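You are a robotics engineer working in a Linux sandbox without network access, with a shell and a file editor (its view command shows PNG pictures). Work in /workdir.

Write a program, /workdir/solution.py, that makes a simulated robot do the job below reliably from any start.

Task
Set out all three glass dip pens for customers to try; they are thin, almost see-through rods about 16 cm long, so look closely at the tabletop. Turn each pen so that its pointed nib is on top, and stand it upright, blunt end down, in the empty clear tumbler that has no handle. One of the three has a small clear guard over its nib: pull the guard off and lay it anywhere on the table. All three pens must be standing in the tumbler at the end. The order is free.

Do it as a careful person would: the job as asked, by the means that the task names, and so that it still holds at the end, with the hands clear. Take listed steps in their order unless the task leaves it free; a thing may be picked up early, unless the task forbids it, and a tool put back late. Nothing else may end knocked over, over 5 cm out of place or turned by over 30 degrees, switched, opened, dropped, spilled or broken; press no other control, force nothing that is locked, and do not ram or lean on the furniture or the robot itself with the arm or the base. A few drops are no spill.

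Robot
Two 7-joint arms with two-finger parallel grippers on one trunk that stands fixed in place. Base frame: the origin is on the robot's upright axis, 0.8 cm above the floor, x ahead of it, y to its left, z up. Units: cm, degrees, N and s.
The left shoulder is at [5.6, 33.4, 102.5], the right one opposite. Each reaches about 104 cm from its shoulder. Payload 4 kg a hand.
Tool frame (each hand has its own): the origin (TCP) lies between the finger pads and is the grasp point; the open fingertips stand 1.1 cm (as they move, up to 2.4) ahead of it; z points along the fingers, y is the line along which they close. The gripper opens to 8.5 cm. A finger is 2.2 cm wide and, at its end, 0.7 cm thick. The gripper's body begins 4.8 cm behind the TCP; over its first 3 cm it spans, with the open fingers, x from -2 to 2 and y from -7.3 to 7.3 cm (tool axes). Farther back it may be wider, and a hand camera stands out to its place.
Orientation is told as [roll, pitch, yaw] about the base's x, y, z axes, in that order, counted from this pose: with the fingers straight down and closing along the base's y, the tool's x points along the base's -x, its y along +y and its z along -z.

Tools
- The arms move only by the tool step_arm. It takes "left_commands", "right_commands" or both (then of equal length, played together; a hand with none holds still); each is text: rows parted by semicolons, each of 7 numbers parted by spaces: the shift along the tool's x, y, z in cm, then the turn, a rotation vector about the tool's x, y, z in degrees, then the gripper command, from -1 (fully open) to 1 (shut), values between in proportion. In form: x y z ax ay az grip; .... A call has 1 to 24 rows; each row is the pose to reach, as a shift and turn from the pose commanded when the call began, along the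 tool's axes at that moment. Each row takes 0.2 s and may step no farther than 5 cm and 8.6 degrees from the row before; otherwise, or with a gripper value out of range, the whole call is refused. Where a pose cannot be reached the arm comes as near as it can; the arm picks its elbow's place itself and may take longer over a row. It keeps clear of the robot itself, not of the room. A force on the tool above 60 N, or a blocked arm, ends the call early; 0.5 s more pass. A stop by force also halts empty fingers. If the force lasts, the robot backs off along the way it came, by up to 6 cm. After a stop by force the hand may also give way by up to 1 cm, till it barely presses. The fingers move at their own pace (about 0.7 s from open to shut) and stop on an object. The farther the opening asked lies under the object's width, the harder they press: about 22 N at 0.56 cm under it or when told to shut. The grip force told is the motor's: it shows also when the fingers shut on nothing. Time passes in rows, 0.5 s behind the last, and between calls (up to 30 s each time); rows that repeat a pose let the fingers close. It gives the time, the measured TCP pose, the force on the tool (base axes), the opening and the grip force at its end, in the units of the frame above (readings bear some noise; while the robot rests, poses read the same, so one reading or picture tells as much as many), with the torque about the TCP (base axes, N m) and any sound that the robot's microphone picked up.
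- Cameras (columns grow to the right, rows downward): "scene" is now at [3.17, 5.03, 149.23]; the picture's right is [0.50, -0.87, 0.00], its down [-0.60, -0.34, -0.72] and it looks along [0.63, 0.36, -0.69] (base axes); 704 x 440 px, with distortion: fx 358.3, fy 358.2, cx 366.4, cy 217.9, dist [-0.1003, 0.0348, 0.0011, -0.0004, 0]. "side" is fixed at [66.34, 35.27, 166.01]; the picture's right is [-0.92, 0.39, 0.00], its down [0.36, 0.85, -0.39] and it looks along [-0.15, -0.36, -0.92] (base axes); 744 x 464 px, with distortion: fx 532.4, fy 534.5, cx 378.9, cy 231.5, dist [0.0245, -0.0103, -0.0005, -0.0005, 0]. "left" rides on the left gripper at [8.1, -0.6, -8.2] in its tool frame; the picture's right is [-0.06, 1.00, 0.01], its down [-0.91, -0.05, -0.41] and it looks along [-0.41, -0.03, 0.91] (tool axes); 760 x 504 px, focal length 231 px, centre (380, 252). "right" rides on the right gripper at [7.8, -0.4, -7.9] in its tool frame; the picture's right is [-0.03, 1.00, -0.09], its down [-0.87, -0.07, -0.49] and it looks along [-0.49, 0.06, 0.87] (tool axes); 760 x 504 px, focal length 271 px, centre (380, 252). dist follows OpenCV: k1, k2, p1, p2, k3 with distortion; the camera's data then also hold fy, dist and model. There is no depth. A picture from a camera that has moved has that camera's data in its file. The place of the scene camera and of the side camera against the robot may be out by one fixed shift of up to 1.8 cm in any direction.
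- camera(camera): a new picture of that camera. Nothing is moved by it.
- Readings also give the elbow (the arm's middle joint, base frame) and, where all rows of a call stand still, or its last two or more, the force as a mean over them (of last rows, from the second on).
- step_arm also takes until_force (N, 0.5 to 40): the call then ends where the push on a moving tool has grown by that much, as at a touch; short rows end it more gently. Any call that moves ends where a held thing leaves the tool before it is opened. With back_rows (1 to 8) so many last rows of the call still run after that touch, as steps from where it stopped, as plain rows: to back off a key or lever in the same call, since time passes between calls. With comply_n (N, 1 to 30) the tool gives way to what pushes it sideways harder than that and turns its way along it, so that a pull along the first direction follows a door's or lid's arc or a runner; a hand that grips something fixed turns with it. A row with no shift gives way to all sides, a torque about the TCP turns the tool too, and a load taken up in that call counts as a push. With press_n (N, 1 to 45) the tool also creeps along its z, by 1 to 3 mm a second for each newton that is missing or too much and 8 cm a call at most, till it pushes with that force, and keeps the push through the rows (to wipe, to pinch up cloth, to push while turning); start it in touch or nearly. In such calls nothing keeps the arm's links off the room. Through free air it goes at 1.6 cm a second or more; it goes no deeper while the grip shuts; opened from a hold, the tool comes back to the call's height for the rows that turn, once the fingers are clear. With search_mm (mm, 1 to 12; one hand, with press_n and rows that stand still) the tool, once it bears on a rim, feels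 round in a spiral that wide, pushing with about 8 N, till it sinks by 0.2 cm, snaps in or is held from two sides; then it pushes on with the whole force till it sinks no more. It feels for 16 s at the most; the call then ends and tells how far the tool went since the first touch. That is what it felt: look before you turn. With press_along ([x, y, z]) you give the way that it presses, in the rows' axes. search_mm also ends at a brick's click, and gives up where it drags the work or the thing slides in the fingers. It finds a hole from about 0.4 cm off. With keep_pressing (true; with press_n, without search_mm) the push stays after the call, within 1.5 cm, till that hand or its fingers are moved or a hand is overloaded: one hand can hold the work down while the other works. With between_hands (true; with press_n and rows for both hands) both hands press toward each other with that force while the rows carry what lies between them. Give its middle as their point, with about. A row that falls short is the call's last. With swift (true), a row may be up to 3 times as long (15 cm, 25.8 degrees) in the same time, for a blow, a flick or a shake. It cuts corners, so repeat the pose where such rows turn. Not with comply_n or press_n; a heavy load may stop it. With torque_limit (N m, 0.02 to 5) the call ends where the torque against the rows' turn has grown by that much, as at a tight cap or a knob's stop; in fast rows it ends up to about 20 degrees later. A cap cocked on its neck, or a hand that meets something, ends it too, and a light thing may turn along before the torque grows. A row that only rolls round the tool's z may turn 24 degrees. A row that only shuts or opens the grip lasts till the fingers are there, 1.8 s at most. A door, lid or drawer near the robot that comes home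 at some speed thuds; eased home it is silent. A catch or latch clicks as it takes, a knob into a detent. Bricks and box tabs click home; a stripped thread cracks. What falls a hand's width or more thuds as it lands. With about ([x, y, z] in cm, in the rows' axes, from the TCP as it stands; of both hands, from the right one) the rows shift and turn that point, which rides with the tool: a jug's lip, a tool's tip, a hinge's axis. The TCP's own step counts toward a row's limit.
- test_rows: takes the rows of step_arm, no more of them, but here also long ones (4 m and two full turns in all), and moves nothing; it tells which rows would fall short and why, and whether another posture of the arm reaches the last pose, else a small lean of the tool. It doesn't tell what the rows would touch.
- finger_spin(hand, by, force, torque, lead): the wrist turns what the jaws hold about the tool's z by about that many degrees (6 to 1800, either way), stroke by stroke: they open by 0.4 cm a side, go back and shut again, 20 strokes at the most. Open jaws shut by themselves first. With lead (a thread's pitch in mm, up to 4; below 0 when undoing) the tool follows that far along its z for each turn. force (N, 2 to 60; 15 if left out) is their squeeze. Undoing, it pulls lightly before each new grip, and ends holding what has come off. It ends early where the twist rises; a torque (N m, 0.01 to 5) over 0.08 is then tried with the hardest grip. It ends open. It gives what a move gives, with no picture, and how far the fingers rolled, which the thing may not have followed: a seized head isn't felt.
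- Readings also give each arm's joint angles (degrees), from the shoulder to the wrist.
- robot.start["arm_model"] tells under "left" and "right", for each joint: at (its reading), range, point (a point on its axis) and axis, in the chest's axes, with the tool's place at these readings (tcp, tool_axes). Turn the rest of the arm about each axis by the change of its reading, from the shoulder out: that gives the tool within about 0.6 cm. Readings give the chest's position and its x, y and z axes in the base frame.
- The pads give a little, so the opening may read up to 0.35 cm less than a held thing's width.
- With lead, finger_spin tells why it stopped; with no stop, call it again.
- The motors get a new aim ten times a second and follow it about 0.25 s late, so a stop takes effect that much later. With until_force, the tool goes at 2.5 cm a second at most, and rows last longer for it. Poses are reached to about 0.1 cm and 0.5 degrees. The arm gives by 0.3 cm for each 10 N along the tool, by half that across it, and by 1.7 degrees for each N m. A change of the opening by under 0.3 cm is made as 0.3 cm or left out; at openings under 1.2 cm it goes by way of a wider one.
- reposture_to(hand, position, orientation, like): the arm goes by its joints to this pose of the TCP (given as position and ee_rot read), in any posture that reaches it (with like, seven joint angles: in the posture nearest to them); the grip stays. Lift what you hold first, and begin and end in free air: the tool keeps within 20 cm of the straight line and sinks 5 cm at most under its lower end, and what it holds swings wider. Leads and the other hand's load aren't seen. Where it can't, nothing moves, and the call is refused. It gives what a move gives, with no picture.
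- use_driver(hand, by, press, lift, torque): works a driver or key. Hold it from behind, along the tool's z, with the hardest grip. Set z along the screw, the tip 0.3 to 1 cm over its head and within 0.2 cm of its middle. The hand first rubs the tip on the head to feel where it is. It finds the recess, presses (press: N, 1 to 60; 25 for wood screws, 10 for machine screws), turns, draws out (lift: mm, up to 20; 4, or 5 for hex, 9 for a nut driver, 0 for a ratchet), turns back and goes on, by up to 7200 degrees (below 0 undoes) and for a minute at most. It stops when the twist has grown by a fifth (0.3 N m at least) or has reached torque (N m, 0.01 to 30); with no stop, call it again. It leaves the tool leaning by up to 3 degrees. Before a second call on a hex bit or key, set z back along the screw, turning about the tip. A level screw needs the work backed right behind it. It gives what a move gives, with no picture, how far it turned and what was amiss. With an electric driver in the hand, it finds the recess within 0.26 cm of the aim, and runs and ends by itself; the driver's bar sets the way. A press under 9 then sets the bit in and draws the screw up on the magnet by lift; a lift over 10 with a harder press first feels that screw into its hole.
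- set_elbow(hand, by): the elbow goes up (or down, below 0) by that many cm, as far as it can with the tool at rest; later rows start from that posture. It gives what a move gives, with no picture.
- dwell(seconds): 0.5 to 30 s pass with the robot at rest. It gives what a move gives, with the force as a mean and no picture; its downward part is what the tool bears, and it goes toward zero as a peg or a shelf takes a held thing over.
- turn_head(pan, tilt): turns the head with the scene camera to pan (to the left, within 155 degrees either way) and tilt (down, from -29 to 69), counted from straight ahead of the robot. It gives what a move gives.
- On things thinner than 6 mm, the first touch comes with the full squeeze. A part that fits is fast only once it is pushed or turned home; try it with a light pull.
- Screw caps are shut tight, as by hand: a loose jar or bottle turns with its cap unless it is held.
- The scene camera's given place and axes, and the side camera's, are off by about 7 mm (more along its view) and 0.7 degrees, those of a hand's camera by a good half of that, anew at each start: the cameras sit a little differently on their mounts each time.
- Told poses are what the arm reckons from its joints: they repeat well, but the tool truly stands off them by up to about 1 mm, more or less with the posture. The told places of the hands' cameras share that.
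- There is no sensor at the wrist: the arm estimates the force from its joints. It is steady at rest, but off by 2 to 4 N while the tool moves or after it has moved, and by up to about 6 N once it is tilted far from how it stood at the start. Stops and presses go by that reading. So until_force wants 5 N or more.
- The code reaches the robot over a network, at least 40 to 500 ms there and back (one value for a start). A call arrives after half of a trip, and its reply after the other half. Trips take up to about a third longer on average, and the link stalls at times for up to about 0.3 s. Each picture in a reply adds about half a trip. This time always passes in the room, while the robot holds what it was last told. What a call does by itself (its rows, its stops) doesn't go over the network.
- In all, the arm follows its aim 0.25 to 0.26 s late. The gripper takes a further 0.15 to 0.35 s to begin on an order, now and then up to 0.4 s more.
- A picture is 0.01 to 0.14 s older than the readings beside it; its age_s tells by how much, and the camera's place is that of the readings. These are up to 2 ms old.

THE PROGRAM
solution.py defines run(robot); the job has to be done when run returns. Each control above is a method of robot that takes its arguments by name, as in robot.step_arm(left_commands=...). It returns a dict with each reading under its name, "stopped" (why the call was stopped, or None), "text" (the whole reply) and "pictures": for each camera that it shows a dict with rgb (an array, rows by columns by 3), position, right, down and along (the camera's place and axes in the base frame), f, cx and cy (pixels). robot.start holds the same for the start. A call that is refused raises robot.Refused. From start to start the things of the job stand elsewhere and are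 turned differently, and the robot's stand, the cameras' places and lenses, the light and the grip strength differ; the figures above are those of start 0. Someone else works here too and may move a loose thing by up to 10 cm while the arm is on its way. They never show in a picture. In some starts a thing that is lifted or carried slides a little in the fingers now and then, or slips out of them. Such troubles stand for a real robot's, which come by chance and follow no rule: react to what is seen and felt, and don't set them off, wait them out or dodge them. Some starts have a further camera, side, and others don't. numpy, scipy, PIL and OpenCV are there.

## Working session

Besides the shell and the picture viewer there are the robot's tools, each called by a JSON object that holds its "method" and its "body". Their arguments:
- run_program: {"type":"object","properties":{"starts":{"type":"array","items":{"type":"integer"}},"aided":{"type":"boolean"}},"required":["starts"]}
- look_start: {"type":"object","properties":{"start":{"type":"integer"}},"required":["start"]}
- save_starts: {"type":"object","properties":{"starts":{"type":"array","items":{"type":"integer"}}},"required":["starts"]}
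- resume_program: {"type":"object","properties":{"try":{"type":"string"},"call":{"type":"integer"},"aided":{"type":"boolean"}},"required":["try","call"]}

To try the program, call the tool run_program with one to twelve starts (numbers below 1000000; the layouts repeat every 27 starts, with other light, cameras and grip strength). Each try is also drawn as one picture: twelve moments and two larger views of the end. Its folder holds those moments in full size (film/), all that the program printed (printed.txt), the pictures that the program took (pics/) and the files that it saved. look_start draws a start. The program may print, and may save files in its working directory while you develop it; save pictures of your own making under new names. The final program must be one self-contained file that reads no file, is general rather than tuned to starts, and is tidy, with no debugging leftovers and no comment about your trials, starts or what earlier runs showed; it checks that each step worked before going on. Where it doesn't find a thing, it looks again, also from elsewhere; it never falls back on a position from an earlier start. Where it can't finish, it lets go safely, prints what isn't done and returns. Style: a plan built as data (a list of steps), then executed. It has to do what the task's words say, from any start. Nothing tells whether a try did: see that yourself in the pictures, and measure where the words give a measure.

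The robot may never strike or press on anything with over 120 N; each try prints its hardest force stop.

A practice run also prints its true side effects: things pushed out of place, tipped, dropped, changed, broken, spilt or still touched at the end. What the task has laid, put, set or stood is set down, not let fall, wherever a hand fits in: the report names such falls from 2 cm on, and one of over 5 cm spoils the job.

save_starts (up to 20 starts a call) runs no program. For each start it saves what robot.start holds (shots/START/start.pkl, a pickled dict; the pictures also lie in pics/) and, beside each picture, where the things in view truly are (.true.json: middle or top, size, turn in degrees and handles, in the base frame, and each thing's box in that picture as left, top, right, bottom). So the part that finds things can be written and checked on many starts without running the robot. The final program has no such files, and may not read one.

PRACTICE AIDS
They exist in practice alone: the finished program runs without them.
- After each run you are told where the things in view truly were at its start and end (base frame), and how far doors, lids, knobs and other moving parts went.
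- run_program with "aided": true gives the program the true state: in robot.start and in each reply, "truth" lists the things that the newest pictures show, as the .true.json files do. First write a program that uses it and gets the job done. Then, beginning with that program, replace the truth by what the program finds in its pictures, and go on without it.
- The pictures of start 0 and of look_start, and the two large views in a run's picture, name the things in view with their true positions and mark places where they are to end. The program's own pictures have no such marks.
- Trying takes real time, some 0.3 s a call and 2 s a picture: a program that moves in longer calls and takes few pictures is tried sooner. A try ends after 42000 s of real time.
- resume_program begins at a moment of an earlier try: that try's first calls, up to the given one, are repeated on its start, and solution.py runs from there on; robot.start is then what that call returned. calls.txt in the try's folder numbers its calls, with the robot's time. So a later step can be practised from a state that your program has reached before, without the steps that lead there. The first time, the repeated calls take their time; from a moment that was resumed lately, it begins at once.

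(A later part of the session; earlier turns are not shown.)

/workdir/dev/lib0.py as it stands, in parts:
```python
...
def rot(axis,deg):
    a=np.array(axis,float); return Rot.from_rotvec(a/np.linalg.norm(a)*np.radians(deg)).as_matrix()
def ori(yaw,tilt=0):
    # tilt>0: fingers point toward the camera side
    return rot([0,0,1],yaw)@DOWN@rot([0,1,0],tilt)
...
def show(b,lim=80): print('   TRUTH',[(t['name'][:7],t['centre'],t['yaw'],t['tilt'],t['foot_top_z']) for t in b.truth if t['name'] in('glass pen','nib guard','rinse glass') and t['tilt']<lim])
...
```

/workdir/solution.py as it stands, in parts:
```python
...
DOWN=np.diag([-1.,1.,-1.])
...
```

```bash
cd /workdir; cat > dev/a1.py <<'E'
import numpy as np, pickle, itertools
from scipy.spatial.transform import Rotation
UP=np.array([0,0,1.]); DOWN=np.diag([-1.,1.,-1.]); SIDE={'left':1,'right':-1}
def turn(axis,deg): return Rotation.from_rotvec(np.asarray(axis,float)*np.radians(deg)).as_matrix()
def attitude(yaw,tilt=0.,roll=0.): return Rotation.from_euler('xyz',[roll,tilt,yaw],degrees=True).as_matrix()@DOWN
def angles(hand,R):
    r,t,y=Rotation.from_matrix(R@DOWN).as_euler('xyz',degrees=True); s=SIDE[hand]
    return np.array([s*((s*y+20)%360-20),t,r])
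def heading(d): return np.array([np.cos(np.radians(d)),np.sin(np.radians(d)),0])
def between(hand,a,b,step,ang):
    e0,e1=angles(hand,a[1]),angles(hand,b[1])
    n=int(max(1,np.ceil(np.linalg.norm(b[0]-a[0])/step),np.ceil(np.linalg.norm(e1-e0)/ang)))
    return [(a[0]+(b[0]-a[0])*f,attitude(*(e0+(e1-e0)*f))) for f in np.arange(1,n+1)/n]
BALLS=np.array([(0,s*y,z,r) for s in(-1,1) for y,z,r in((1.2,1.2,1.3),(1.6,-.8,1.4),(2.8,-2.8,1.9),(4.4,-5,2.1),(4.4,-7,2.1))]+[(0,0,-5.5,2.6),(0,0,-9,4.2),(8,0,-8.3,3.2),(5,0,-9,2),(5,2.5,-16,3),(5,-2.5,-16,3)]+[(0,0,-z,4.8) for z in(13,17,21,25)]+[(0,0,-31,6.5)],float)
class Lost(Exception): pass
class B:
    def __init__(s,robot):
        s.r=robot; s.last=robot.start; s.g={'left':-1.,'right':-1.}; s.log=[]; s.truth=robot.start.get('truth'); s.k=0
    def pose(s,h): return np.array(s.last[h+'_position']),attitude(*s.last[h+'_ee_rot'][::-1])
    def take(s,r):
        s.last=r; s.k+=1
        ex=[l for l in r['text'].split('\n')[17:] if not l.startswith(("chest","head","left joints","right joints","right_","left_")) and 'changed by as much' not in l and 'picture' not in l]
        if ex: print('  !',s.k,r['t'],ex)
        return r
    def move(s,h,*poses,w=None,step=3.,ang=7.,**kw):
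        if w is not None: s.g[h]=float(np.clip(1-2*w/8.5,-1,1))
        path=[s.pose(h)]
        for q in poses: path+=between(h,path[-1],q,step,ang)
        path=path[1:]+path[-1:]
        for i in range(0,len(path),24):
            p0,R0=s.pose(h)
            rows=';'.join(' '.join('%.3f'%v for v in [*(R0.T@(p-p0)),*Rotation.from_matrix(R0.T@R).as_rotvec(degrees=True),s.g[h]]) for p,R in path[i:i+24])
            r=s.take(s.r.step_arm(**{h+'_commands':rows},**kw))
            if r['stopped']:
                if 'changed by as much' not in r['stopped']: print('  STOP',r['stopped'],s.pose(h)[0]); raise Lost()
                return True
        e=np.linalg.norm(s.pose(h)[0]-path[-1][0])
        if e>.5: print('  SHORT',h,e,r[h+'_joint angles'])
        return False
    def pic(s,c,tag=''):
        r=s.take(s.r.camera(camera=c)); p=r['pictures'][c]; s.truth=r['truth']
        s.log.append(dict(cam=c,tag=tag,pic=p,truth=r.get('truth'),read={k:v for k,v in s.last.items() if k not in('pictures','truth','arm_model')}))
        return p
    def things(s,n): return [t for t in s.truth if t['name']==n]
def axis_of(t): return turn(UP,t['yaw'])@[0,np.sin(np.radians(t['tilt'])),np.cos(np.radians(t['tilt']))]
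def run(robot):
    b=B(robot)
    try: job(b,robot)
    finally: pickle.dump(b.log,open('log.pkl','wb'))
def job(b,robot):
    pens=sorted(b.things('glass pen'),key=lambda t:t['centre'][0]); gl=b.things('rinse glass')[0]; zt=gl['foot_top_z'][0]
    W=dict(T=np.array([*gl['centre'][:2],zt]),n=0); O=np.array(pens[1]['centre']); A=turn(UP,pens[1]['yaw']-180)
    def upd():
        g=b.things('rinse glass')
        if g:
            T=np.array([*g[0]['centre'][:2],zt])
            if np.linalg.norm(T-W['T'])>.25: print('  TUMBLER MOVED',W['T'],T,b.last['t'])
            W['T']=T
    def gap(pose,extra=None):
        B_=BALLS if extra is None else np.vstack([BALLS,extra])
        P=pose[0]+B_[:,:3]@pose[1].T-W['T']; R,H=(3.6,8.5) if W['n']==0 else (5,17)
        return np.min(np.hypot(np.maximum(np.hypot(P[:,0],P[:,1])-R,0),np.maximum(P[:,2]-H,0))-B_[:,3])
    def reach(h,pose): return np.linalg.norm(pose[0]-30.95*pose[1][:,2]-[6,33*SIDE[h],102.5])
    def travel(h,goal,extra=None,**kw):
        a=b.pose(h); need=min(2.5,gap(a,extra)-.2,gap(goal,extra)-.2)
        for z in (0,10,14,18,22,26,30,33):
            way=[(np.array([*q[0][:2],max(q[0][2],zt+z)]),q[1]) for q in (a,goal)]+[goal]
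            path=[a]
            for q in way: path+=between(h,path[-1],q,1.5,7)
            if min(gap(q,extra) for q in path)>=need: break
        b.move(h,*way,**kw)
    home={h:(np.array([50,32*SIDE[h],108.]),attitude(70*SIDE[h],15)) for h in SIDE}
    for h in SIDE:
        s=SIDE[h]
        b.take(robot.reposture_to(hand=h,position=[48,24*s,112],orientation=[0,0,15*s],like=[10,15,0,75,0,90,150]))
    for h in SIDE:
        s=SIDE[h]
        for p,yaw,tilt in (([60,22,110],15,-20),([66,20,104],15,0),([68,22,101],50,15),([68,24,100],90,25),([66,28,98],90,45)):
            b.move(h,(np.array(p)*[1,s,1.],attitude(yaw*s,tilt)),w=2.5); b.pic(h,'survey'); upd()
        b.move(h,home[h])
    def inhand(h,tag):
        p,R=b.pose(h); t=min(b.things('glass pen'),key=lambda t:np.linalg.norm(t['centre']-p))
        c=np.array(t['centre']); print('  inhand',tag,b.last['t'],(R.T@(c-p)).round(2),(R.T@axis_of(t)).round(2),b.last[h+'_grip_width'],b.last[h+'_grasp_force']); upd(); return c,axis_of(t)
    todo=[dict(c=np.array(t['centre']),guard=i==1) for i,t in enumerate(pens)]
    todo.sort(key=lambda q:np.linalg.norm(q['c']-W['T'])); others=[]
    for attempt in range(6):
        if not todo: break
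        q=todo[0]; c=q['c']; n=heading(-90)
        try:
            for hgt in (10,4,4):
                RL=attitude(np.degrees(np.arctan2(-n[1],-n[0])),25); hl=np.array([-.6,0,2.2]); pl=c-1.6*n-RL@hl
                if hgt==4 and q.get('ok'): break
                travel('left',(pl+UP*hgt-n*3,RL),w=2.5); b.pic('left','near'); upd()
                L=[t for t in b.things('glass pen') if t['tilt']>70 and all(np.linalg.norm(t['centre']-o['c'])>.5 for o in todo[1:])]
                t=min(L,key=lambda t:np.linalg.norm(t['centre']-c)); mv=np.linalg.norm(t['centre']-c)
                if mv>.3: print('  PEN MOVED',c,t,b.last['t'])
                q['ok']=hgt==4 and mv<.3
                c=q['c']=np.array(t['centre']); n=axis_of(t)*[1,1,0]; n*=-np.sign(n[1])
            q['ok']=False
            b.move('left',(pl+UP*.9,RL)); b.move('left',(pl-UP*.8,RL),step=.15,until_force=6)
            p,_=b.pose('left'); b.move('left',(p+UP*.15,RL)); b.move('left',w=0); b.pic('left','grasp'); inhand('left','grasp')
            if b.last['left_grip_width']<.2: raise Lost()
            b.move('left',(p+UP*3.5,RL),step=1)
            ex=np.array([[*(hl+RL.T@n*k),.6] for k in np.linspace(-6.3,9.5,9)]); best=None
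            hr=np.array([0,0,1.2])
            for u,v,H,yaw,pitch in itertools.product((2,5,8),range(-32,10,4),(4,8,12,16,20),(90,70),(0,20)):
                S=O+A@[u,v,0]; S[2]=zt+H; R1=attitude(yaw,25+pitch); m=R1@RL.T@n; R2=attitude(yaw-180,58-pitch); R3=attitude(yaw-180,45-pitch)
                P1=(S-R1@hl,R1); P2=(S+m*5-R2@hr,R2); P3=(S+m*13-R2@hr,R2)
                if reach('left',P1)>71 or reach('right',P2)>71 or min(gap(P1,ex),gap(P2),gap(P3))<2.5: continue
                near=min([np.linalg.norm(((S+m*1.5-o['c'])*[1,.4,0])) for o in todo[1:]]+[np.linalg.norm((S+m*1.5-o)*[1,.5,0]) for o in others]+[7])
                cost=H+.1*pitch+.05*(90-yaw)-near+.05*abs(v)+.3*abs(u-5)
                if best is None or cost<best[0]: best=(cost,S,P1,R2,R3,m,(u,v,H,yaw,pitch))
            _,S,P1,R2,R3,m,info=best; print('spot',info,b.last['t'])
            travel('left',P1,ex,step=2); b.pic('left','held'); c,m=inhand('left','spot')
            if q['guard']:
                hg=np.array([-.5,0,1.8])
                travel('right',(c+m*11.5-R3@hg,R3),w=2.5); b.pic('right','pre'); b.pic('left','pre'); c,m=inhand('left','pre')
                b.move('right',(c+m*7.65-R3@hg,R3),step=1); b.move('right',w=0); b.move('right',(c+m*11-R3@hg,R3),step=.5)
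                print('  guard w',b.last['right_grip_width']); q['guard']=False; b.pic('left','pulled'); inhand('left','pulled')
                R4=attitude(-80,45)
                G=[O+A@[12,v,0] for v in range(-50,0,3)]; G=[g for g in G if gap((g+UP*2,R4))>3 and reach('right',(g+UP*2,R4))<71 and np.linalg.norm((g-S)[:2])>14 and g[1]<S[1]]
                g=min(G,key=lambda g:np.linalg.norm(g-c)); g[2]=zt+2.47; others.append(g)
                travel('right',(g+UP*3,R4),step=2); b.move('right',(g+UP*.8,R4)); b.move('right',(g-UP*.8,R4),step=.15,until_force=6); b.move('right',w=2.); b.move('right',(g+UP*4-R4[:,2]*3,R4),step=1); b.pic('right','laid')
            travel('right',(c+m*11-R2@hr,R2),w=2.5); b.pic('right','pre'); b.pic('left','pre'); c,m=inhand('left','pre')
            b.move('right',(c+m*3.4-R2@hr,R2),step=1); b.move('right',w=0); print('  F',b.last['left_ft_force'],b.last['right_ft_force']); b.move('left',w=2.5)
            p,R=b.pose('left'); b.move('left',(p-R[:,2]*5-m*2,R),step=1.5); travel('left',home['left'])
            b.pic('right','taken'); inhand('right','taken')
            p,R=b.pose('right'); mt=R.T@m; ex=np.array([[*(hr+mt*k),.6] for k in np.linspace(-11.3,4.5,9)])
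            b.move('right',(np.array([p[0],p[1],max(p[2],zt+15)]),R))
            psi=np.degrees(np.arctan2(W['T'][1]+33,W['T'][0]-6))-25; psi=min(psi,-5); RP=attitude(psi,-30)
            def at(foot,R): return (foot-R@(hr-mt*11.3),R)
            travel('right',at(W['T']+UP*(20 if W['n'] else 12),attitude(psi,-45)),ex)
            b.move('right',at(W['T']+UP*11,RP)); b.pic('right','over'); c,_=inhand('right','over')
            d=heading(psi+(0,115,-115)[W['n']]); foot=W['T']+d*1.45
            b.move('right',at(foot+UP*10,RP)); b.move('right',at(foot+UP*2.5,RP),step=.5,until_force=6); b.move('right',at(foot-UP*.5,RP),step=.15,until_force=5)
            p,R=b.pose('right'); L=(p+R@hr)[2]-zt-1.15; print('  L',L)
            R=turn(np.cross(UP,d),10.3)@RP; b.move('right',(foot+UP*1.3+R@mt*L-R@hr,R),step=.5,ang=3); b.pic('right','in')
            b.move('right',w=1.6); p,R=b.pose('right'); b.move('right',w=2.2); b.move('right',(p-R[:,2]*10,R),step=1); W['n']+=1; todo.pop(0)
            b.move('right',(W['T']+UP*23+heading(psi)*5,attitude(psi,-25))); b.pic('right','stood'); upd()
            print('stood',[(t['centre'],t['tilt']) for t in b.things('glass pen')],b.last['right_joint angles'])
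            travel('right',home['right'])
        except Lost:
            b.take(robot.dwell(seconds=3)); b.pic('left','lost');b.pic('right','lost'); b.pic('scene','lost')
            print('LOST',[t for t in b.truth if t['name'] in('glass pen','nib guard')])
            for h in SIDE:
                p,R=b.pose(h); b.move(h,(p+UP*4,R),w=2.5); travel(h,home[h])
    b.move('right',(W['T']+UP*23+heading(-90)*8,attitude(-90,15))); b.pic('right','end'); b.move('right',home['right'])
E
cp dev/a1.py solution.py
```

```text
(no output)
```

{"method": "run_program", "body": {"starts": [0,2,3], "aided": true}}

```text
start 0: the program crashed; ended at 8 s after 4 calls; force stops 0; side effects: none; picture: runs/006_start0/film.png
truly, at the start (base frame, cm): glass pen middle [64.9, 19.5, 79.6], turned -175.0 degrees; rinse glass middle [73.3, 4.0, 83.5], turned 171.0 degrees; glass pen middle [60.9, 19.1, 79.6], turned -175.0 degrees; glass pen middle [68.9, 19.9, 79.6], turned -175.0 degrees
truly, at the end (base frame, cm): glass pen middle [64.9, 19.5, 79.6], turned -175.0 degrees; rinse glass middle [73.3, 4.0, 83.5], turned 171.0 degrees; glass pen middle [60.9, 19.1, 79.6], turned -175.0 degrees; glass pen middle [68.9, 19.9, 79.6], turned -175.0 degrees; nib guard middle [65.6, 12.2, 79.9], turned -175.0 degrees; pen box middle [73.7, 40.7, 81.0], turned -85.0 degrees; pen box lid middle [73.7, 40.7, 80.3], turned -85.0 degrees; pen box middle [73.4, 45.4, 81.0], turned -85.0 degrees; pen box lid middle [73.4, 45.4, 80.3], turned -85.0 degrees; pen box middle [73.3, 49.9, 81.0], turned -85.0 degrees; ink bottle cap middle [92.1, 45.0, 93.9], turned -75.0 degrees; pen box lid middle [73.3, 49.9, 80.3], turned -85.0 degrees; ink bottle middle [92.1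, 45.0, 90.9], turned -75.0 degrees; writing board middle [91.8, 26.9, 79.3], turned -82.0 degrees
Traceback (most recent call last):
  File "solution.py", line 48, in run
    try: job(b,robot)
         ~~~^^^^^^^^^
  File "solution.py", line 79, in job
    b.move(h,(np.array(p)*[1,s,1.],attitude(yaw*s,tilt)),w=2.5); b.pic(h,'survey'); upd()
    ~~~~~~^^^^^^^^^^^^^^^^^^^^^^^^^^^^^^^^^^^^^^^^^^^^^^^^^^^^^
  File "solution.py", line 27, in move
    path=[s.pose(h)]
          ~~~~~~^^^
  File "solution.py", line 19, in pose
    def pose(s,h): return np.array(s.last[h+'_position']),attitude(*s.last[h+'_ee_rot'][::-1])
                                   ~~~~~~^^^^^^^^^^^^^^^
KeyError: 'left_position'

start 2: the program crashed; ended at 8 s after 4 calls; force stops 0; side effects: none; picture: runs/006_start2/film.png
truly, at the start (base frame, cm): glass pen middle [65.0, 25.0, 80.3], turned -174.0 degrees; rinse glass middle [66.0, -19.2, 84.1], turned 101.0 degrees; glass pen middle [61.0, 24.6, 80.3], turned -174.0 degrees; glass pen middle [68.9, 25.4, 80.3], turned -174.0 degrees; nib guard middle [65.7, 17.7, 80.5], turned -174.0 degrees
truly, at the end (base frame, cm): glass pen middle [65.0, 25.0, 80.3], turned -174.0 degrees; rinse glass middle [66.0, -19.2, 84.1], turned 101.0 degrees; glass pen middle [61.0, 24.6, 80.3], turned -174.0 degrees; glass pen middle [68.9, 25.4, 80.3], turned -174.0 degrees; nib guard middle [65.7, 17.7, 80.5], turned -174.0 degrees; pen box middle [73.6, 46.5, 81.6], turned -84.0 degrees; pen box lid middle [73.6, 46.5, 80.9], turned -84.0 degrees; pen box middle [73.2, 51.0, 81.6], turned -84.0 degrees; pen box lid middle [73.2, 51.0, 80.9], turned -84.0 degrees; writing board middle [92.8, 18.3, 80.0], turned -88.0 degrees
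Traceback (most recent call last):
  File "solution.py", line 48, in run
    try: job(b,robot)
         ~~~^^^^^^^^^
  File "solution.py", line 79, in job
    b.move(h,(np.array(p)*[1,s,1.],attitude(yaw*s,tilt)),w=2.5); b.pic(h,'survey'); upd()
    ~~~~~~^^^^^^^^^^^^^^^^^^^^^^^^^^^^^^^^^^^^^^^^^^^^^^^^^^^^^
  File "solution.py", line 27, in move
    path=[s.pose(h)]
          ~~~~~~^^^
  File "solution.py", line 19, in pose
    def pose(s,h): return np.array(s.last[h+'_position']),attitude(*s.last[h+'_ee_rot'][::-1])
                                   ~~~~~~^^^^^^^^^^^^^^^
KeyError: 'left_position'

start 3: the program crashed; ended at 9 s after 4 calls; force stops 0; side effects: none; picture: runs/006_start3/film.png
truly, at the start (base frame, cm): glass pen middle [67.0, 23.7, 80.3], turned -177.0 degrees; rinse glass middle [66.7, 7.1, 84.1], turned -156.0 degrees; glass pen middle [63.1, 23.5, 80.3], turned -177.0 degrees; glass pen middle [71.0, 24.0, 80.3], turned -177.0 degrees
truly, at the end (base frame, cm): glass pen middle [67.0, 23.7, 80.3], turned -177.0 degrees; rinse glass middle [66.7, 7.1, 84.1], turned -156.0 degrees; glass pen middle [63.1, 23.5, 80.3], turned -177.0 degrees; glass pen middle [71.0, 24.0, 80.3], turned -177.0 degrees; nib guard middle [67.5, 16.5, 80.5], turned -177.0 degrees; pen box middle [76.6, 44.8, 81.6], turned -87.0 degrees; pen box lid middle [76.6, 44.8, 80.9], turned -87.0 degrees; pen box middle [76.5, 49.3, 81.6], turned -87.0 degrees; pen box lid middle [76.5, 49.3, 80.9], turned -87.0 degrees
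Traceback (most recent call last):
  File "solution.py", line 48, in run
    try: job(b,robot)
         ~~~^^^^^^^^^
  File "solution.py", line 79, in job
    b.move(h,(np.array(p)*[1,s,1.],attitude(yaw*s,tilt)),w=2.5); b.pic(h,'survey'); upd()
    ~~~~~~^^^^^^^^^^^^^^^^^^^^^^^^^^^^^^^^^^^^^^^^^^^^^^^^^^^^^
  File "solution.py", line 27, in move
    path=[s.pose(h)]
          ~~~~~~^^^
  File "solution.py", line 19, in pose
    def pose(s,h): return np.array(s.last[h+'_position']),attitude(*s.last[h+'_ee_rot'][::-1])
                                   ~~~~~~^^^^^^^^^^^^^^^
KeyError: 'left_position'
```

```bash
cd /workdir; sed -i 's/s.last=r; s.k+=1/s.last={**s.last,**r}; s.k+=1/' dev/a1.py; cp dev/a1.py solution.py
```

```text
(no output)
```

{"method": "run_program", "body": {"starts": [0], "aided": true}}

```text
start 0: the program crashed; ended at 65 s after 48 calls; force stops 0; side effects: glass pen is still touched; picture: runs/007_start0/film.png
truly, at the start (base frame, cm): glass pen middle [64.9, 19.5, 79.6], turned -175.0 degrees; rinse glass middle [73.3, 4.0, 83.5], turned 171.0 degrees; glass pen middle [60.9, 19.1, 79.6], turned -175.0 degrees; glass pen middle [68.9, 19.9, 79.6], turned -175.0 degrees
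truly, at the end (base frame, cm): glass pen middle [64.9, 19.5, 79.6], turned -175.0 degrees; rinse glass middle [73.3, 4.0, 83.5], turned 171.0 degrees; glass pen middle [60.9, 19.1, 79.6], turned -175.0 degrees; glass pen middle [68.1, -6.9, 103.0], turned -165.0 degrees; nib guard middle [65.6, 12.2, 79.9], turned -175.0 degrees; ink pad lid middle [94.1, -10.5, 80.8], turned to -0.0 degrees (shut 0.0, open 120.0); souvenir stamp middle [92.8, 0.4, 83.1], turned -75.0 degrees; ink pad middle [94.4, -10.5, 79.8], turned -85.0 degrees; pen box middle [73.7, 40.7, 81.0], turned -85.0 degrees; pen box lid middle [73.7, 40.7, 80.3], turned -85.0 degrees; pen box middle [73.4, 45.4, 81.0], turned -85.0 degrees; pen box lid middle [73.4, 45.4, 80.3], turned -85.0 degrees; pen box middle [73.3, 49.9, 81.0], turned -85.0 degrees; pen box lid middle [73.3, 49.9, 80.3], turned -85.0 degrees; pen box middle [72.3, 54.6, 81.0], turned -85.0 degrees; writing board middle [92.7, 12.5, 79.3], turned -89.0 degrees
truly, parts that move: ink pad lid turns from 0 (shut) to 120 (open) degrees: -0 at the start, -0 to -0 on the way, -0 at the end; parcel scale tare button slides from 0 (shut) to 2 (open) mm: -0 at the start, -0 to -0 on the way, -0 at the end; top stock unit drawer slides from 0 (shut) to 515 (open) mm: 0 at the start, 0 to 0 on the way, 0 at the end; bath start key slides from 0 (shut) to 3 (open) mm: -0 at the start, -0 to -0 on the way, -0 at the end; bath timer dial turns from 0 (shut) to 180 (open) degrees: 0 at the start, 0 to 0 on the way, 0 at the end; cupboard door turns from 0 (shut) to 108 (open) degrees: 0 at the start, 0 to 0 on the way, 0 at the end
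  inhand grasp 39.4 [0.79 0.05 2.99] [0.92 0.02 0.39] 0.52 18.6
spot (2, -28, 4, 90, 0) 41.0
  inhand spot 46.4 [0.82 0.07 2.99] [0.92 0.01 0.39] 0.52 19.9
  inhand pre 49.8 [0.8  0.06 3.02] [0.92 0.01 0.39] 0.52 19.8
  F [0.9, -0.2, -0.3] [1.5, -1.4, -2.0]
  inhand taken 61.0 [1.83 0.07 4.01] [-0.5  -0.01 -0.87] 1.0 21.8
  ! 47 65.3 ['right hand out of reach, approached as far as the arm can: row 9 (row 9: joint 4 at its end (1 is at the shoulder); short by 1.1 cm and 8.0 degrees)']
Traceback (most recent call last):
  File "solution.py", line 48, in run
    try: job(b,robot)
         ~~~^^^^^^^^^
  File "solution.py", line 132, in job
    travel('right',at(W['T']+UP*(20 if W['n'] else 12),attitude(psi,-45)),ex)
    ~~~~~~^^^^^^^^^^^^^^^^^^^^^^^^^^^^^^^^^^^^^^^^^^^^^^^^^^^^^^^^^^^^^^^^^^^
  File "solution.py", line 71, in travel
    b.move(h,*way,**kw)
    ~~~~~~^^^^^^^^^^^^^
  File "solution.py", line 33, in move
    r=s.take(s.r.step_arm(**{h+'_commands':rows},**kw))
             ~~~~~~~~~~~~^^^^^^^^^^^^^^^^^^^^^^^^^^^^^
Refused: row 1 steps farther than a row can; nothing moved
```

```bash
cd /workdir; python - <<'E'
s=open('dev/a1.py').read()
a=s.index('def angles'); b=s.index('def heading')
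s=s[:a]+'''def angles(hand,R):
    x,y,z,w=Rotation.from_matrix(R@DOWN).as_quat(); s=SIDE[hand]; yaw=s*((s*2*np.degrees(np.arctan2(z,w))+20)%360-20)
    return np.array([*Rotation.from_matrix(R@DOWN@turn(UP,-yaw)).as_rotvec(degrees=True)[:2],yaw])
def unangles(e): return turn([e[0],e[1],0],1)@turn(UP,e[2])@DOWN
'''+s[b:]
s=s.replace("attitude(*(e0+(e1-e0)*f))","unangles(e0+(e1-e0)*f)")
s=s.replace("""                return True
""","""                return True
            if 'out of reach' in r['text']: break
""")
open('dev/a1.py','w').write(s)
E
cp dev/a1.py solution.py
```

```text
(no output)
```

{"method": "run_program", "body": {"starts": [0], "aided": true}}

```text
start 0: the program crashed; ended at 115 s after 79 calls; force stops 0; side effects: glass pen is still touched; glass pen/cap is still touched; picture: runs/008_start0/film.png
truly, at the start (base frame, cm): glass pen middle [64.9, 19.5, 79.6], turned -175.0 degrees; rinse glass middle [73.3, 4.0, 83.5], turned 171.0 degrees; glass pen middle [60.9, 19.1, 79.6], turned -175.0 degrees; glass pen middle [68.9, 19.9, 79.6], turned -175.0 degrees
truly, at the end (base frame, cm): glass pen middle [65.6, 26.1, 83.0], turned 160.0 degrees; rinse glass middle [73.3, 4.0, 83.5], turned 171.0 degrees; glass pen middle [60.9, 19.1, 79.6], turned -175.0 degrees; glass pen middle [75.3, 3.6, 86.8], turned -87.0 degrees; nib guard middle [62.0, 16.2, 83.2], turned 160.0 degrees; pen box middle [73.7, 40.7, 81.0], turned -85.0 degrees; pen box lid middle [73.7, 40.7, 80.3], turned -85.0 degrees; pen box middle [73.4, 45.4, 81.0], turned -85.0 degrees; pen box lid middle [73.4, 45.4, 80.3], turned -85.0 degrees; pen box middle [73.3, 49.9, 81.0], turned -85.0 degrees; pen box lid middle [73.3, 49.9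, 80.3], turned -85.0 degrees; writing board middle [91.8, 26.9, 79.3], turned -82.0 degrees; pen box middle [72.3, 54.6, 81.0], turned -85.0 degrees; pen box lid middle [72.3, 54.6, 80.3], turned -85.0 degrees; top stock unit drawer middle [89.0, 16.9, 68.4], slid to 0.0 (shut 0.0, open 51.5); price card middle [84.7, 53.0, 87.7], turned -85.0 degrees
truly, parts that move: ink pad lid turns from 0 (shut) to 120 (open) degrees: -0 at the start, -0 to -0 on the way, -0 at the end; parcel scale tare button slides from 0 (shut) to 2 (open) mm: -0 at the start, -0 to -0 on the way, -0 at the end; top stock unit drawer slides from 0 (shut) to 515 (open) mm: 0 at the start, 0 to 0 on the way, 0 at the end; bath start key slides from 0 (shut) to 3 (open) mm: -0 at the start, -0 to -0 on the way, -0 at the end; bath timer dial turns from 0 (shut) to 180 (open) degrees: 0 at the start, 0 to 0 on the way, 0 at the end; cupboard door turns from 0 (shut) to 108 (open) degrees: 0 at the start, 0 to 0 on the way, 0 at the end
  inhand grasp 39.4 [ 0.82 -0.01  3.  ] [0.92 0.02 0.39] 0.52 19.2
spot (2, -28, 4, 90, 0) 41.1
  inhand spot 46.5 [0.89 0.   3.04] [0.92 0.   0.39] 0.52 19.7
  inhand pre 49.9 [0.91 0.   3.  ] [0.92 0.   0.39] 0.52 19.8
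  F [0.9, 1.1, -0.2] [0.3, -1.6, -1.6]
  inhand taken 61.1 [ 1.71 -0.05  4.2 ] [-0.5   0.02 -0.87] 1.0 21.7
  inhand over 69.0 [ 1.78 -0.01  4.37] [-0.5   0.   -0.86] 1.0 21.4
  L 11.578683041975713
  ! 58 85.9 ['right hand out of reach, approached as far as the arm can: row 1 (row 1: joint 4 at its end (1 is at the shoulder); short by 2.9 cm and 2.0 degrees)']
  SHORT right 5.5220988905613195 [34.0, 66.1, 14.4, 1.2, -1.9, 96.3, 144.4]
stood [([64.9, 19.5, 79.6], 88), ([60.9, 19.1, 79.6], 88), ([75.3, 3.6, 86.8], 37)] [34.0, 66.1, 14.4, 1.2, -1.9, 96.3, 144.4]
  inhand grasp 101.3 [0.81 0.03 2.99] [0.92 0.   0.39] 0.52 19.4
spot (2, 8, 4, 70, 0) 103.1
  inhand spot 105.1 [0.88 0.05 3.05] [0.91 0.   0.41] 0.52 19.6
  inhand pre 109.9 [0.87 0.06 3.08] [0.91 0.   0.41] 0.52 19.4
  ! 78 115.2 ['heard: pop']
  guard w 0.84
  inhand pulled 115.2 [0.85 0.06 3.07] [0.91 0.   0.41] 0.52 19.9
Traceback (most recent call last):
  File "solution.py", line 50, in run
    try: job(b,robot)
         ~~~^^^^^^^^^
  File "solution.py", line 124, in job
    g=min(G,key=lambda g:np.linalg.norm(g-c)); g[2]=zt+2.47; others.append(g)
ValueError: min() iterable argument is empty
```

```bash
cd /workdir; sed -n 47,60p runs/008_start0/calls.txt; python -c "
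import pickle
for e in pickle.load(open('runs/008_start0/log.pkl','rb')):
    if e['tag'] in('in','over'): print(e['tag'],[t for t in e['truth'] if t['name'] in('glass pen','rinse glass') and t['tilt']<50])
"
cat > dev/e5.py <<'E'
def run(robot):
    b=B(robot); b.g={'left':0.41,'right':1}
    b.pic('right'); show(b)
    b.move('right',w=1.4,hold=0);b.pic('right','in'); show(b)
    b.take(robot.dwell(seconds=1)); b.pic('right','in'); show(b)
    b.take(robot.dwell(seconds=3)); b.pic('right','in'); show(b)
    b.move('right',w=2.5);b.pic('right','in'); show(b)
    b.take(robot.dwell(seconds=3)); b.pic('right','in'); show(b)
    p,R=b.pose('right'); b.move('right',p-R[:,2]*8,step=1); b.pic('right','in'); show(b)
E
cat dev/lib0.py dev/e5.py > solution.py
```

```text
47 67.7 s step_arm
48 69.0 s step_arm
49 69.1 s camera
50 70.1 s step_arm
51 73.8 s step_arm
52 76.9 s step_arm
53 78.7 s step_arm
54 78.8 s camera
55 80.5 s step_arm
56 81.6 s step_arm
57 85.2 s step_arm
58 85.9 s step_arm
59 86.0 s camera
60 90.6 s step_arm
over [{'name': 'rinse glass', 'centre': [73.3, 4.0, 83.5], 'size': [7.0, 6.8, 8.5], 'yaw': 171.0, 'tilt': 0, 'foot_top_z': [79.2, 87.7]}, {'name': 'glass pen', 'centre': [73.4, 4.0, 97.8], 'size': [1.0, 1.0, 15.8], 'yaw': -95.0, 'tilt': 0, 'foot_top_z': [89.9, 105.8]}]
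in [{'name': 'rinse glass', 'centre': [73.3, 4.0, 83.5], 'size': [7.0, 6.8, 8.5], 'yaw': 171.0, 'tilt': 0, 'foot_top_z': [79.2, 87.7]}, {'name': 'glass pen', 'centre': [76.1, 3.7, 88.3], 'size': [1.0, 1.0, 15.8], 'yaw': -95.0, 'tilt': 11, 'foot_top_z': [80.5, 96.2]}]
```

{"method": "resume_program", "body": {"try": "008_start0", "call": 53, "aided": true}}

```text
start 0: the program ran to its end; ended at 93 s after 13 calls; force stops 0; side effects: none; picture: runs/009_start0/film.png
truly, at the start (base frame, cm): glass pen middle [64.9, 19.5, 79.6], turned -175.0 degrees; rinse glass middle [73.3, 4.0, 83.5], turned 171.0 degrees; glass pen middle [60.9, 19.1, 79.6], turned -175.0 degrees; glass pen middle [68.9, 19.9, 79.6], turned -175.0 degrees
truly, at the end (base frame, cm): glass pen middle [64.9, 19.5, 79.6], turned -175.0 degrees; rinse glass middle [73.3, 4.0, 83.5], turned 171.0 degrees; glass pen middle [60.9, 19.1, 79.6], turned -175.0 degrees; glass pen middle [75.3, 3.6, 86.8], turned -87.0 degrees; nib guard middle [65.6, 12.2, 79.9], turned -175.0 degrees; souvenir stamp middle [92.8, 0.4, 83.1], turned -75.0 degrees; writing board middle [92.7, 12.5, 79.3], turned -89.0 degrees; ink pad lid middle [94.1, -10.5, 80.8], turned to -0.0 degrees (shut 0.0, open 120.0); ink pad middle [94.4, -10.5, 79.8], turned -85.0 degrees; writing board middle [91.8, 26.9, 79.3], turned -82.0 degrees; pen box middle [73.7, 40.7, 81.0], turned -85.0 degrees; pen box lid middle [73.7, 40.7, 80.3], turned -85.0 degrees; top stock unit drawer middle [89.0, 16.9, 68.4], slid to 0.0 (shut 0.0, open 51.5); pen box middle [73.4, 45.4, 81.0], turned -85.0 degrees; pen box lid middle [73.4, 45.4, 80.3], turned -85.0 degrees; bath timer dial middle [110.0,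 5.1, 84.2], turned to 0.0 degrees (shut 0.0, open 180.0)
truly, parts that move: ink pad lid turns from 0 (shut) to 120 (open) degrees: -0 at the start, -0 to -0 on the way, -0 at the end; parcel scale tare button slides from 0 (shut) to 2 (open) mm: -0 at the start, -0 to -0 on the way, -0 at the end; top stock unit drawer slides from 0 (shut) to 515 (open) mm: 0 at the start, 0 to 0 on the way, 0 at the end; bath start key slides from 0 (shut) to 3 (open) mm: -0 at the start, -0 to -0 on the way, -0 at the end; bath timer dial turns from 0 (shut) to 180 (open) degrees: 0 at the start, 0 to 0 on the way, 0 at the end; cupboard door turns from 0 (shut) to 108 (open) degrees: 0 at the start, 0 to 0 on the way, 0 at the end
   TRUTH [('rinse g', [73.3, 4.0, 83.5], 171.0, 0, [79.2, 87.7]), ('glass p', [76.1, 3.7, 88.3], -95.0, 11, [80.5, 96.2])]
move right t 80.4 [76.35  3.68 93.  ] err 0.02 0.0 F [-1.6, -0.9, -1.9] w 1.4 0.1 [32.0, 71.0, 0.0, 8.1, 11.7, 84.8, 143.5]  []
   TRUTH [('rinse g', [73.3, 4.0, 83.5], 171.0, 0, [79.2, 87.7]), ('glass p', [75.3, 3.6, 86.8], -87.0, 37, [80.1, 93.5])]
   TRUTH [('rinse g', [73.3, 4.0, 83.5], 171.0, 0, [79.2, 87.7]), ('glass p', [75.3, 3.6, 86.8], -87.0, 37, [80.1, 93.5])]
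   TRUTH [('rinse g', [73.3, 4.0, 83.5], 171.0, 0, [79.2, 87.7]), ('glass p', [75.3, 3.6, 86.8], -87.0, 37, [80.1, 93.5])]
move right t 87.1 [76.34  3.69 93.  ] err 0.01 0.0 F [-1.8, -0.8, -2.3] w 2.48 0.0 [32.0, 71.0, 0.0, 8.1, 11.6, 84.8, 143.5]  []
   TRUTH [('rinse g', [73.3, 4.0, 83.5], 171.0, 0, [79.2, 87.7]), ('glass p', [75.3, 3.6, 86.8], -87.0, 37, [80.1, 93.5])]
   TRUTH [('rinse g', [73.3, 4.0, 83.5], 171.0, 0, [79.2, 87.7]), ('glass p', [75.3, 3.6, 86.8], -87.0, 37, [80.1, 93.5])]
move right t 93.3 [ 73.51   3.84 100.52] err 0.15 0.1 F [-1.1, -0.3, 0.3] w 2.48 0.1 [33.4, 67.6, 3.6, 1.5, 8.4, 94.8, 144.3]  []
   TRUTH [('rinse g', [73.3, 4.0, 83.5], 171.0, 0, [79.2, 87.7]), ('glass p', [75.3, 3.6, 86.8], -87.0, 37, [80.1, 93.5])]
```

```bash
cd /workdir; cat > dev/e5.py <<'E'
def run(robot):
    b=B(robot); b.g={'left':0.41,'right':1}
    zt=79.2; hold=np.array([0,0,1.2]); T=np.array([73.3,4.0,zt]); RP=ori(-5,-30); L=11.55
    d=rot(Z,-5+150)@[1,0,0]
    import io,contextlib
    for lean in (4,6,8,10,12,14):
      with contextlib.redirect_stdout(io.StringIO()):
        off=2.72-7.3*np.tan(np.radians(lean)); foot=T+d*off+Z*1.2
        R=rot(np.cross(Z,d),lean)@RP; up=R@RP.T@Z
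        b.move('right',foot+up*L-R@hold+Z*0.5,R,step=0.5)
        r=b.move('right',foot+up*L-R@hold-Z*0.5,R,step=0.1,until_force=5); b.pic('right')
      print(lean,r['right_position'],r['right_ft_force']); show(b)
      with contextlib.redirect_stdout(io.StringIO()):
        b.move('right',w=1.8); b.take(robot.dwell(seconds=5)); b.pic('right','in')
      show(b)
      if min(t['tilt'] for t in things(b,'glass pen'))>20: break
      with contextlib.redirect_stdout(io.StringIO()): b.move('right',w=0)
E
cat dev/lib0.py dev/e5.py > solution.py
```

```text
(no output)
```

{"method": "resume_program", "body": {"try": "008_start0", "call": 53, "aided": true}}

```text
start 0: the program ran to its end; ended at 117 s after 20 calls; force stops 0; side effects: the hand isn't clear of glass pen; picture: runs/010_start0/film.png
truly, at the start (base frame, cm): glass pen middle [64.9, 19.5, 79.6], turned -175.0 degrees; rinse glass middle [73.3, 4.0, 83.5], turned 171.0 degrees; glass pen middle [60.9, 19.1, 79.6], turned -175.0 degrees; glass pen middle [68.9, 19.9, 79.6], turned -175.0 degrees
truly, at the end (base frame, cm): glass pen middle [64.9, 19.5, 79.6], turned -175.0 degrees; rinse glass middle [73.3, 4.0, 83.5], turned 171.0 degrees; glass pen middle [60.9, 19.1, 79.6], turned -175.0 degrees; glass pen middle [71.6, 5.0, 86.8], turned -114.0 degrees; nib guard middle [65.6, 12.2, 79.9], turned -175.0 degrees; souvenir stamp middle [92.8, 0.4, 83.1], turned -75.0 degrees; writing board middle [92.7, 12.5, 79.3], turned -89.0 degrees; ink pad lid middle [94.1, -10.5, 80.8], turned to -0.0 degrees (shut 0.0, open 120.0); ink pad middle [94.4, -10.5, 79.8], turned -85.0 degrees; top stock unit drawer middle [89.0, 16.9, 68.4], slid to 0.0 (shut 0.0, open 51.5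); writing board middle [91.8, 26.9, 79.3], turned -82.0 degrees; pen box middle [73.7, 40.7, 81.0], turned -85.0 degrees; pen box lid middle [73.7, 40.7, 80.3], turned -85.0 degrees; pen box middle [73.4, 45.4, 81.0], turned -85.0 degrees; pen box lid middle [73.4, 45.4, 80.3], turned -85.0 degrees; tester pen rest middle [106.8, 11.8, 79.9], turned -85.0 degrees
truly, parts that move: ink pad lid turns from 0 (shut) to 120 (open) degrees: -0 at the start, -0 to -0 on the way, -0 at the end; top stock unit drawer slides from 0 (shut) to 515 (open) mm: 0 at the start, 0 to 0 on the way, 0 at the end; bath timer dial turns from 0 (shut) to 180 (open) degrees: 0 at the start, 0 to 0 on the way, 0 at the end; bath start key slides from 0 (shut) to 3 (open) mm: -0 at the start, -0 to -0 on the way, -0 at the end
4 [70.17, 5.88, 92.89] [-0.8, -0.4, 1.1]
   TRUTH [('rinse g', [73.3, 4.0, 83.5], 171.0, 0, [79.2, 87.7]), ('glass p', [71.1, 5.6, 88.3], -95.0, 4, [80.4, 96.2])]
   TRUTH [('rinse g', [73.3, 4.0, 83.5], 171.0, 0, [79.2, 87.7]), ('glass p', [70.9, 5.7, 88.3], -95.0, 6, [80.4, 96.2])]
6 [70.05, 5.95, 92.85] [-0.5, 0.2, 0.1]
   TRUTH [('rinse g', [73.3, 4.0, 83.5], 171.0, 0, [79.2, 87.7]), ('glass p', [70.9, 5.6, 88.3], -95.0, 7, [80.4, 96.2])]
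   TRUTH [('rinse g', [73.3, 4.0, 83.5], 171.0, 0, [79.2, 87.7]), ('glass p', [70.9, 5.7, 88.3], -95.0, 8, [80.3, 96.2])]
8 [69.88, 6.12, 92.76] [-2.6, -0.5, 1.9]
   TRUTH [('rinse g', [73.3, 4.0, 83.5], 171.0, 0, [79.2, 87.7]), ('glass p', [70.9, 5.6, 88.2], -96.0, 9, [80.3, 96.2])]
   TRUTH [('rinse g', [73.3, 4.0, 83.5], 171.0, 0, [79.2, 87.7]), ('glass p', [71.6, 5.0, 86.8], -114.0, 37, [80.1, 93.4])]
```

```bash
cd /workdir; python - <<'E'
s=open('dev/a1.py').read()
s=s.replace("foot=W['T']+d*1.45","foot=W['T']+d*2.3").replace("d),10.3)","d),4.3)").replace("foot+UP*1.3+R@mt*L","foot+UP*1.25+R@mt*L")
s=s.replace("G=[O+A@[12,v,0] for v in range(-50,0,3)]","G=[O+A@[11,v,0] for v in range(-60,0,3)]").replace("np.linalg.norm((g-S)[:2])>14 and g[1]<S[1]]","np.linalg.norm((g-S)[:2])>14 and g[1]<S[1]-8]").replace("gap((g+UP*2,R4))>3","gap((g+UP*2,R4))>3")
s=s.replace("b.move('right',(W['T']+UP*23+heading(psi)*5,attitude(psi,-25))); b.pic('right','stood'); upd()",
"""b.pic('right','back'); p,R=b.pose('right'); b.move('right',(p+UP*1,R))
            for dy in (9,-9): b.move('right',look('right',W['T']+[-4,dy,33],W['T']+UP*9)); b.pic('right','stood'); upd()""")
s=s.replace("    b.move('right',(W['T']+UP*23+heading(-90)*8,attitude(-90,15))); b.pic('right','end'); b.move('right',home['right'])\n","")
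s=s.replace("def run(robot):","""def look(h,C,X):
    s=SIDE[h]; d=X-C; R=attitude(90*s,12+np.degrees(np.arctan2(-s*d[1],-d[2])),-s*32); return C-R@[8,0,-8.2],R
def run(robot):""")
s=s.replace("for u,v,H,yaw,pitch in","for u,v,H,yaw,pitch in").replace("S=O+A@[u,v,0]","S=O+A@np.array([u,v,0.])")
open('dev/a1.py','w').write(s)
E
grep -n "G=\[" dev/a1.py; python - <<'E'
import sys; sys.path.insert(0,'/workdir/dev')
from a1 import *
R=attitude(-80,45); print(R[:,2]); 
for g in ([76,-10,81.6],[78,-20,81.6],[79,-30,81.6]): print(np.linalg.norm(g-30.95*R[:,2]-[6,-33,102.5]))
R=attitude(-115,45); print(R[:,2]); 
for g in ([76,-10,81.6],[78,-20,81.6],[79,-30,81.6]): print(np.linalg.norm(g-30.95*R[:,2]-[6,-33,102.5]))
E
```

```text
125:                G=[O+A@[11,v,0] for v in range(-60,0,3)]; G=[g for g in G if gap((g+UP*2,R4))>3 and reach('right',(g+UP*2,R4))<71 and np.linalg.norm((g-S)[:2])>14 and g[1]<S[1]-8]
[-0.1227878   0.69636424 -0.70710678]
73.82104829765763
76.28759903584954
79.01549086399655
[ 0.29883624  0.64085638 -0.70710678]
60.84140639860914
63.12979412843401
65.94363535636779
```

```bash
cd /workdir; sed -i 's/R4=attitude(-80,45)/R4=attitude(-115,45)/' dev/a1.py; cp dev/a1.py solution.py
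```

```text
(no output)
```

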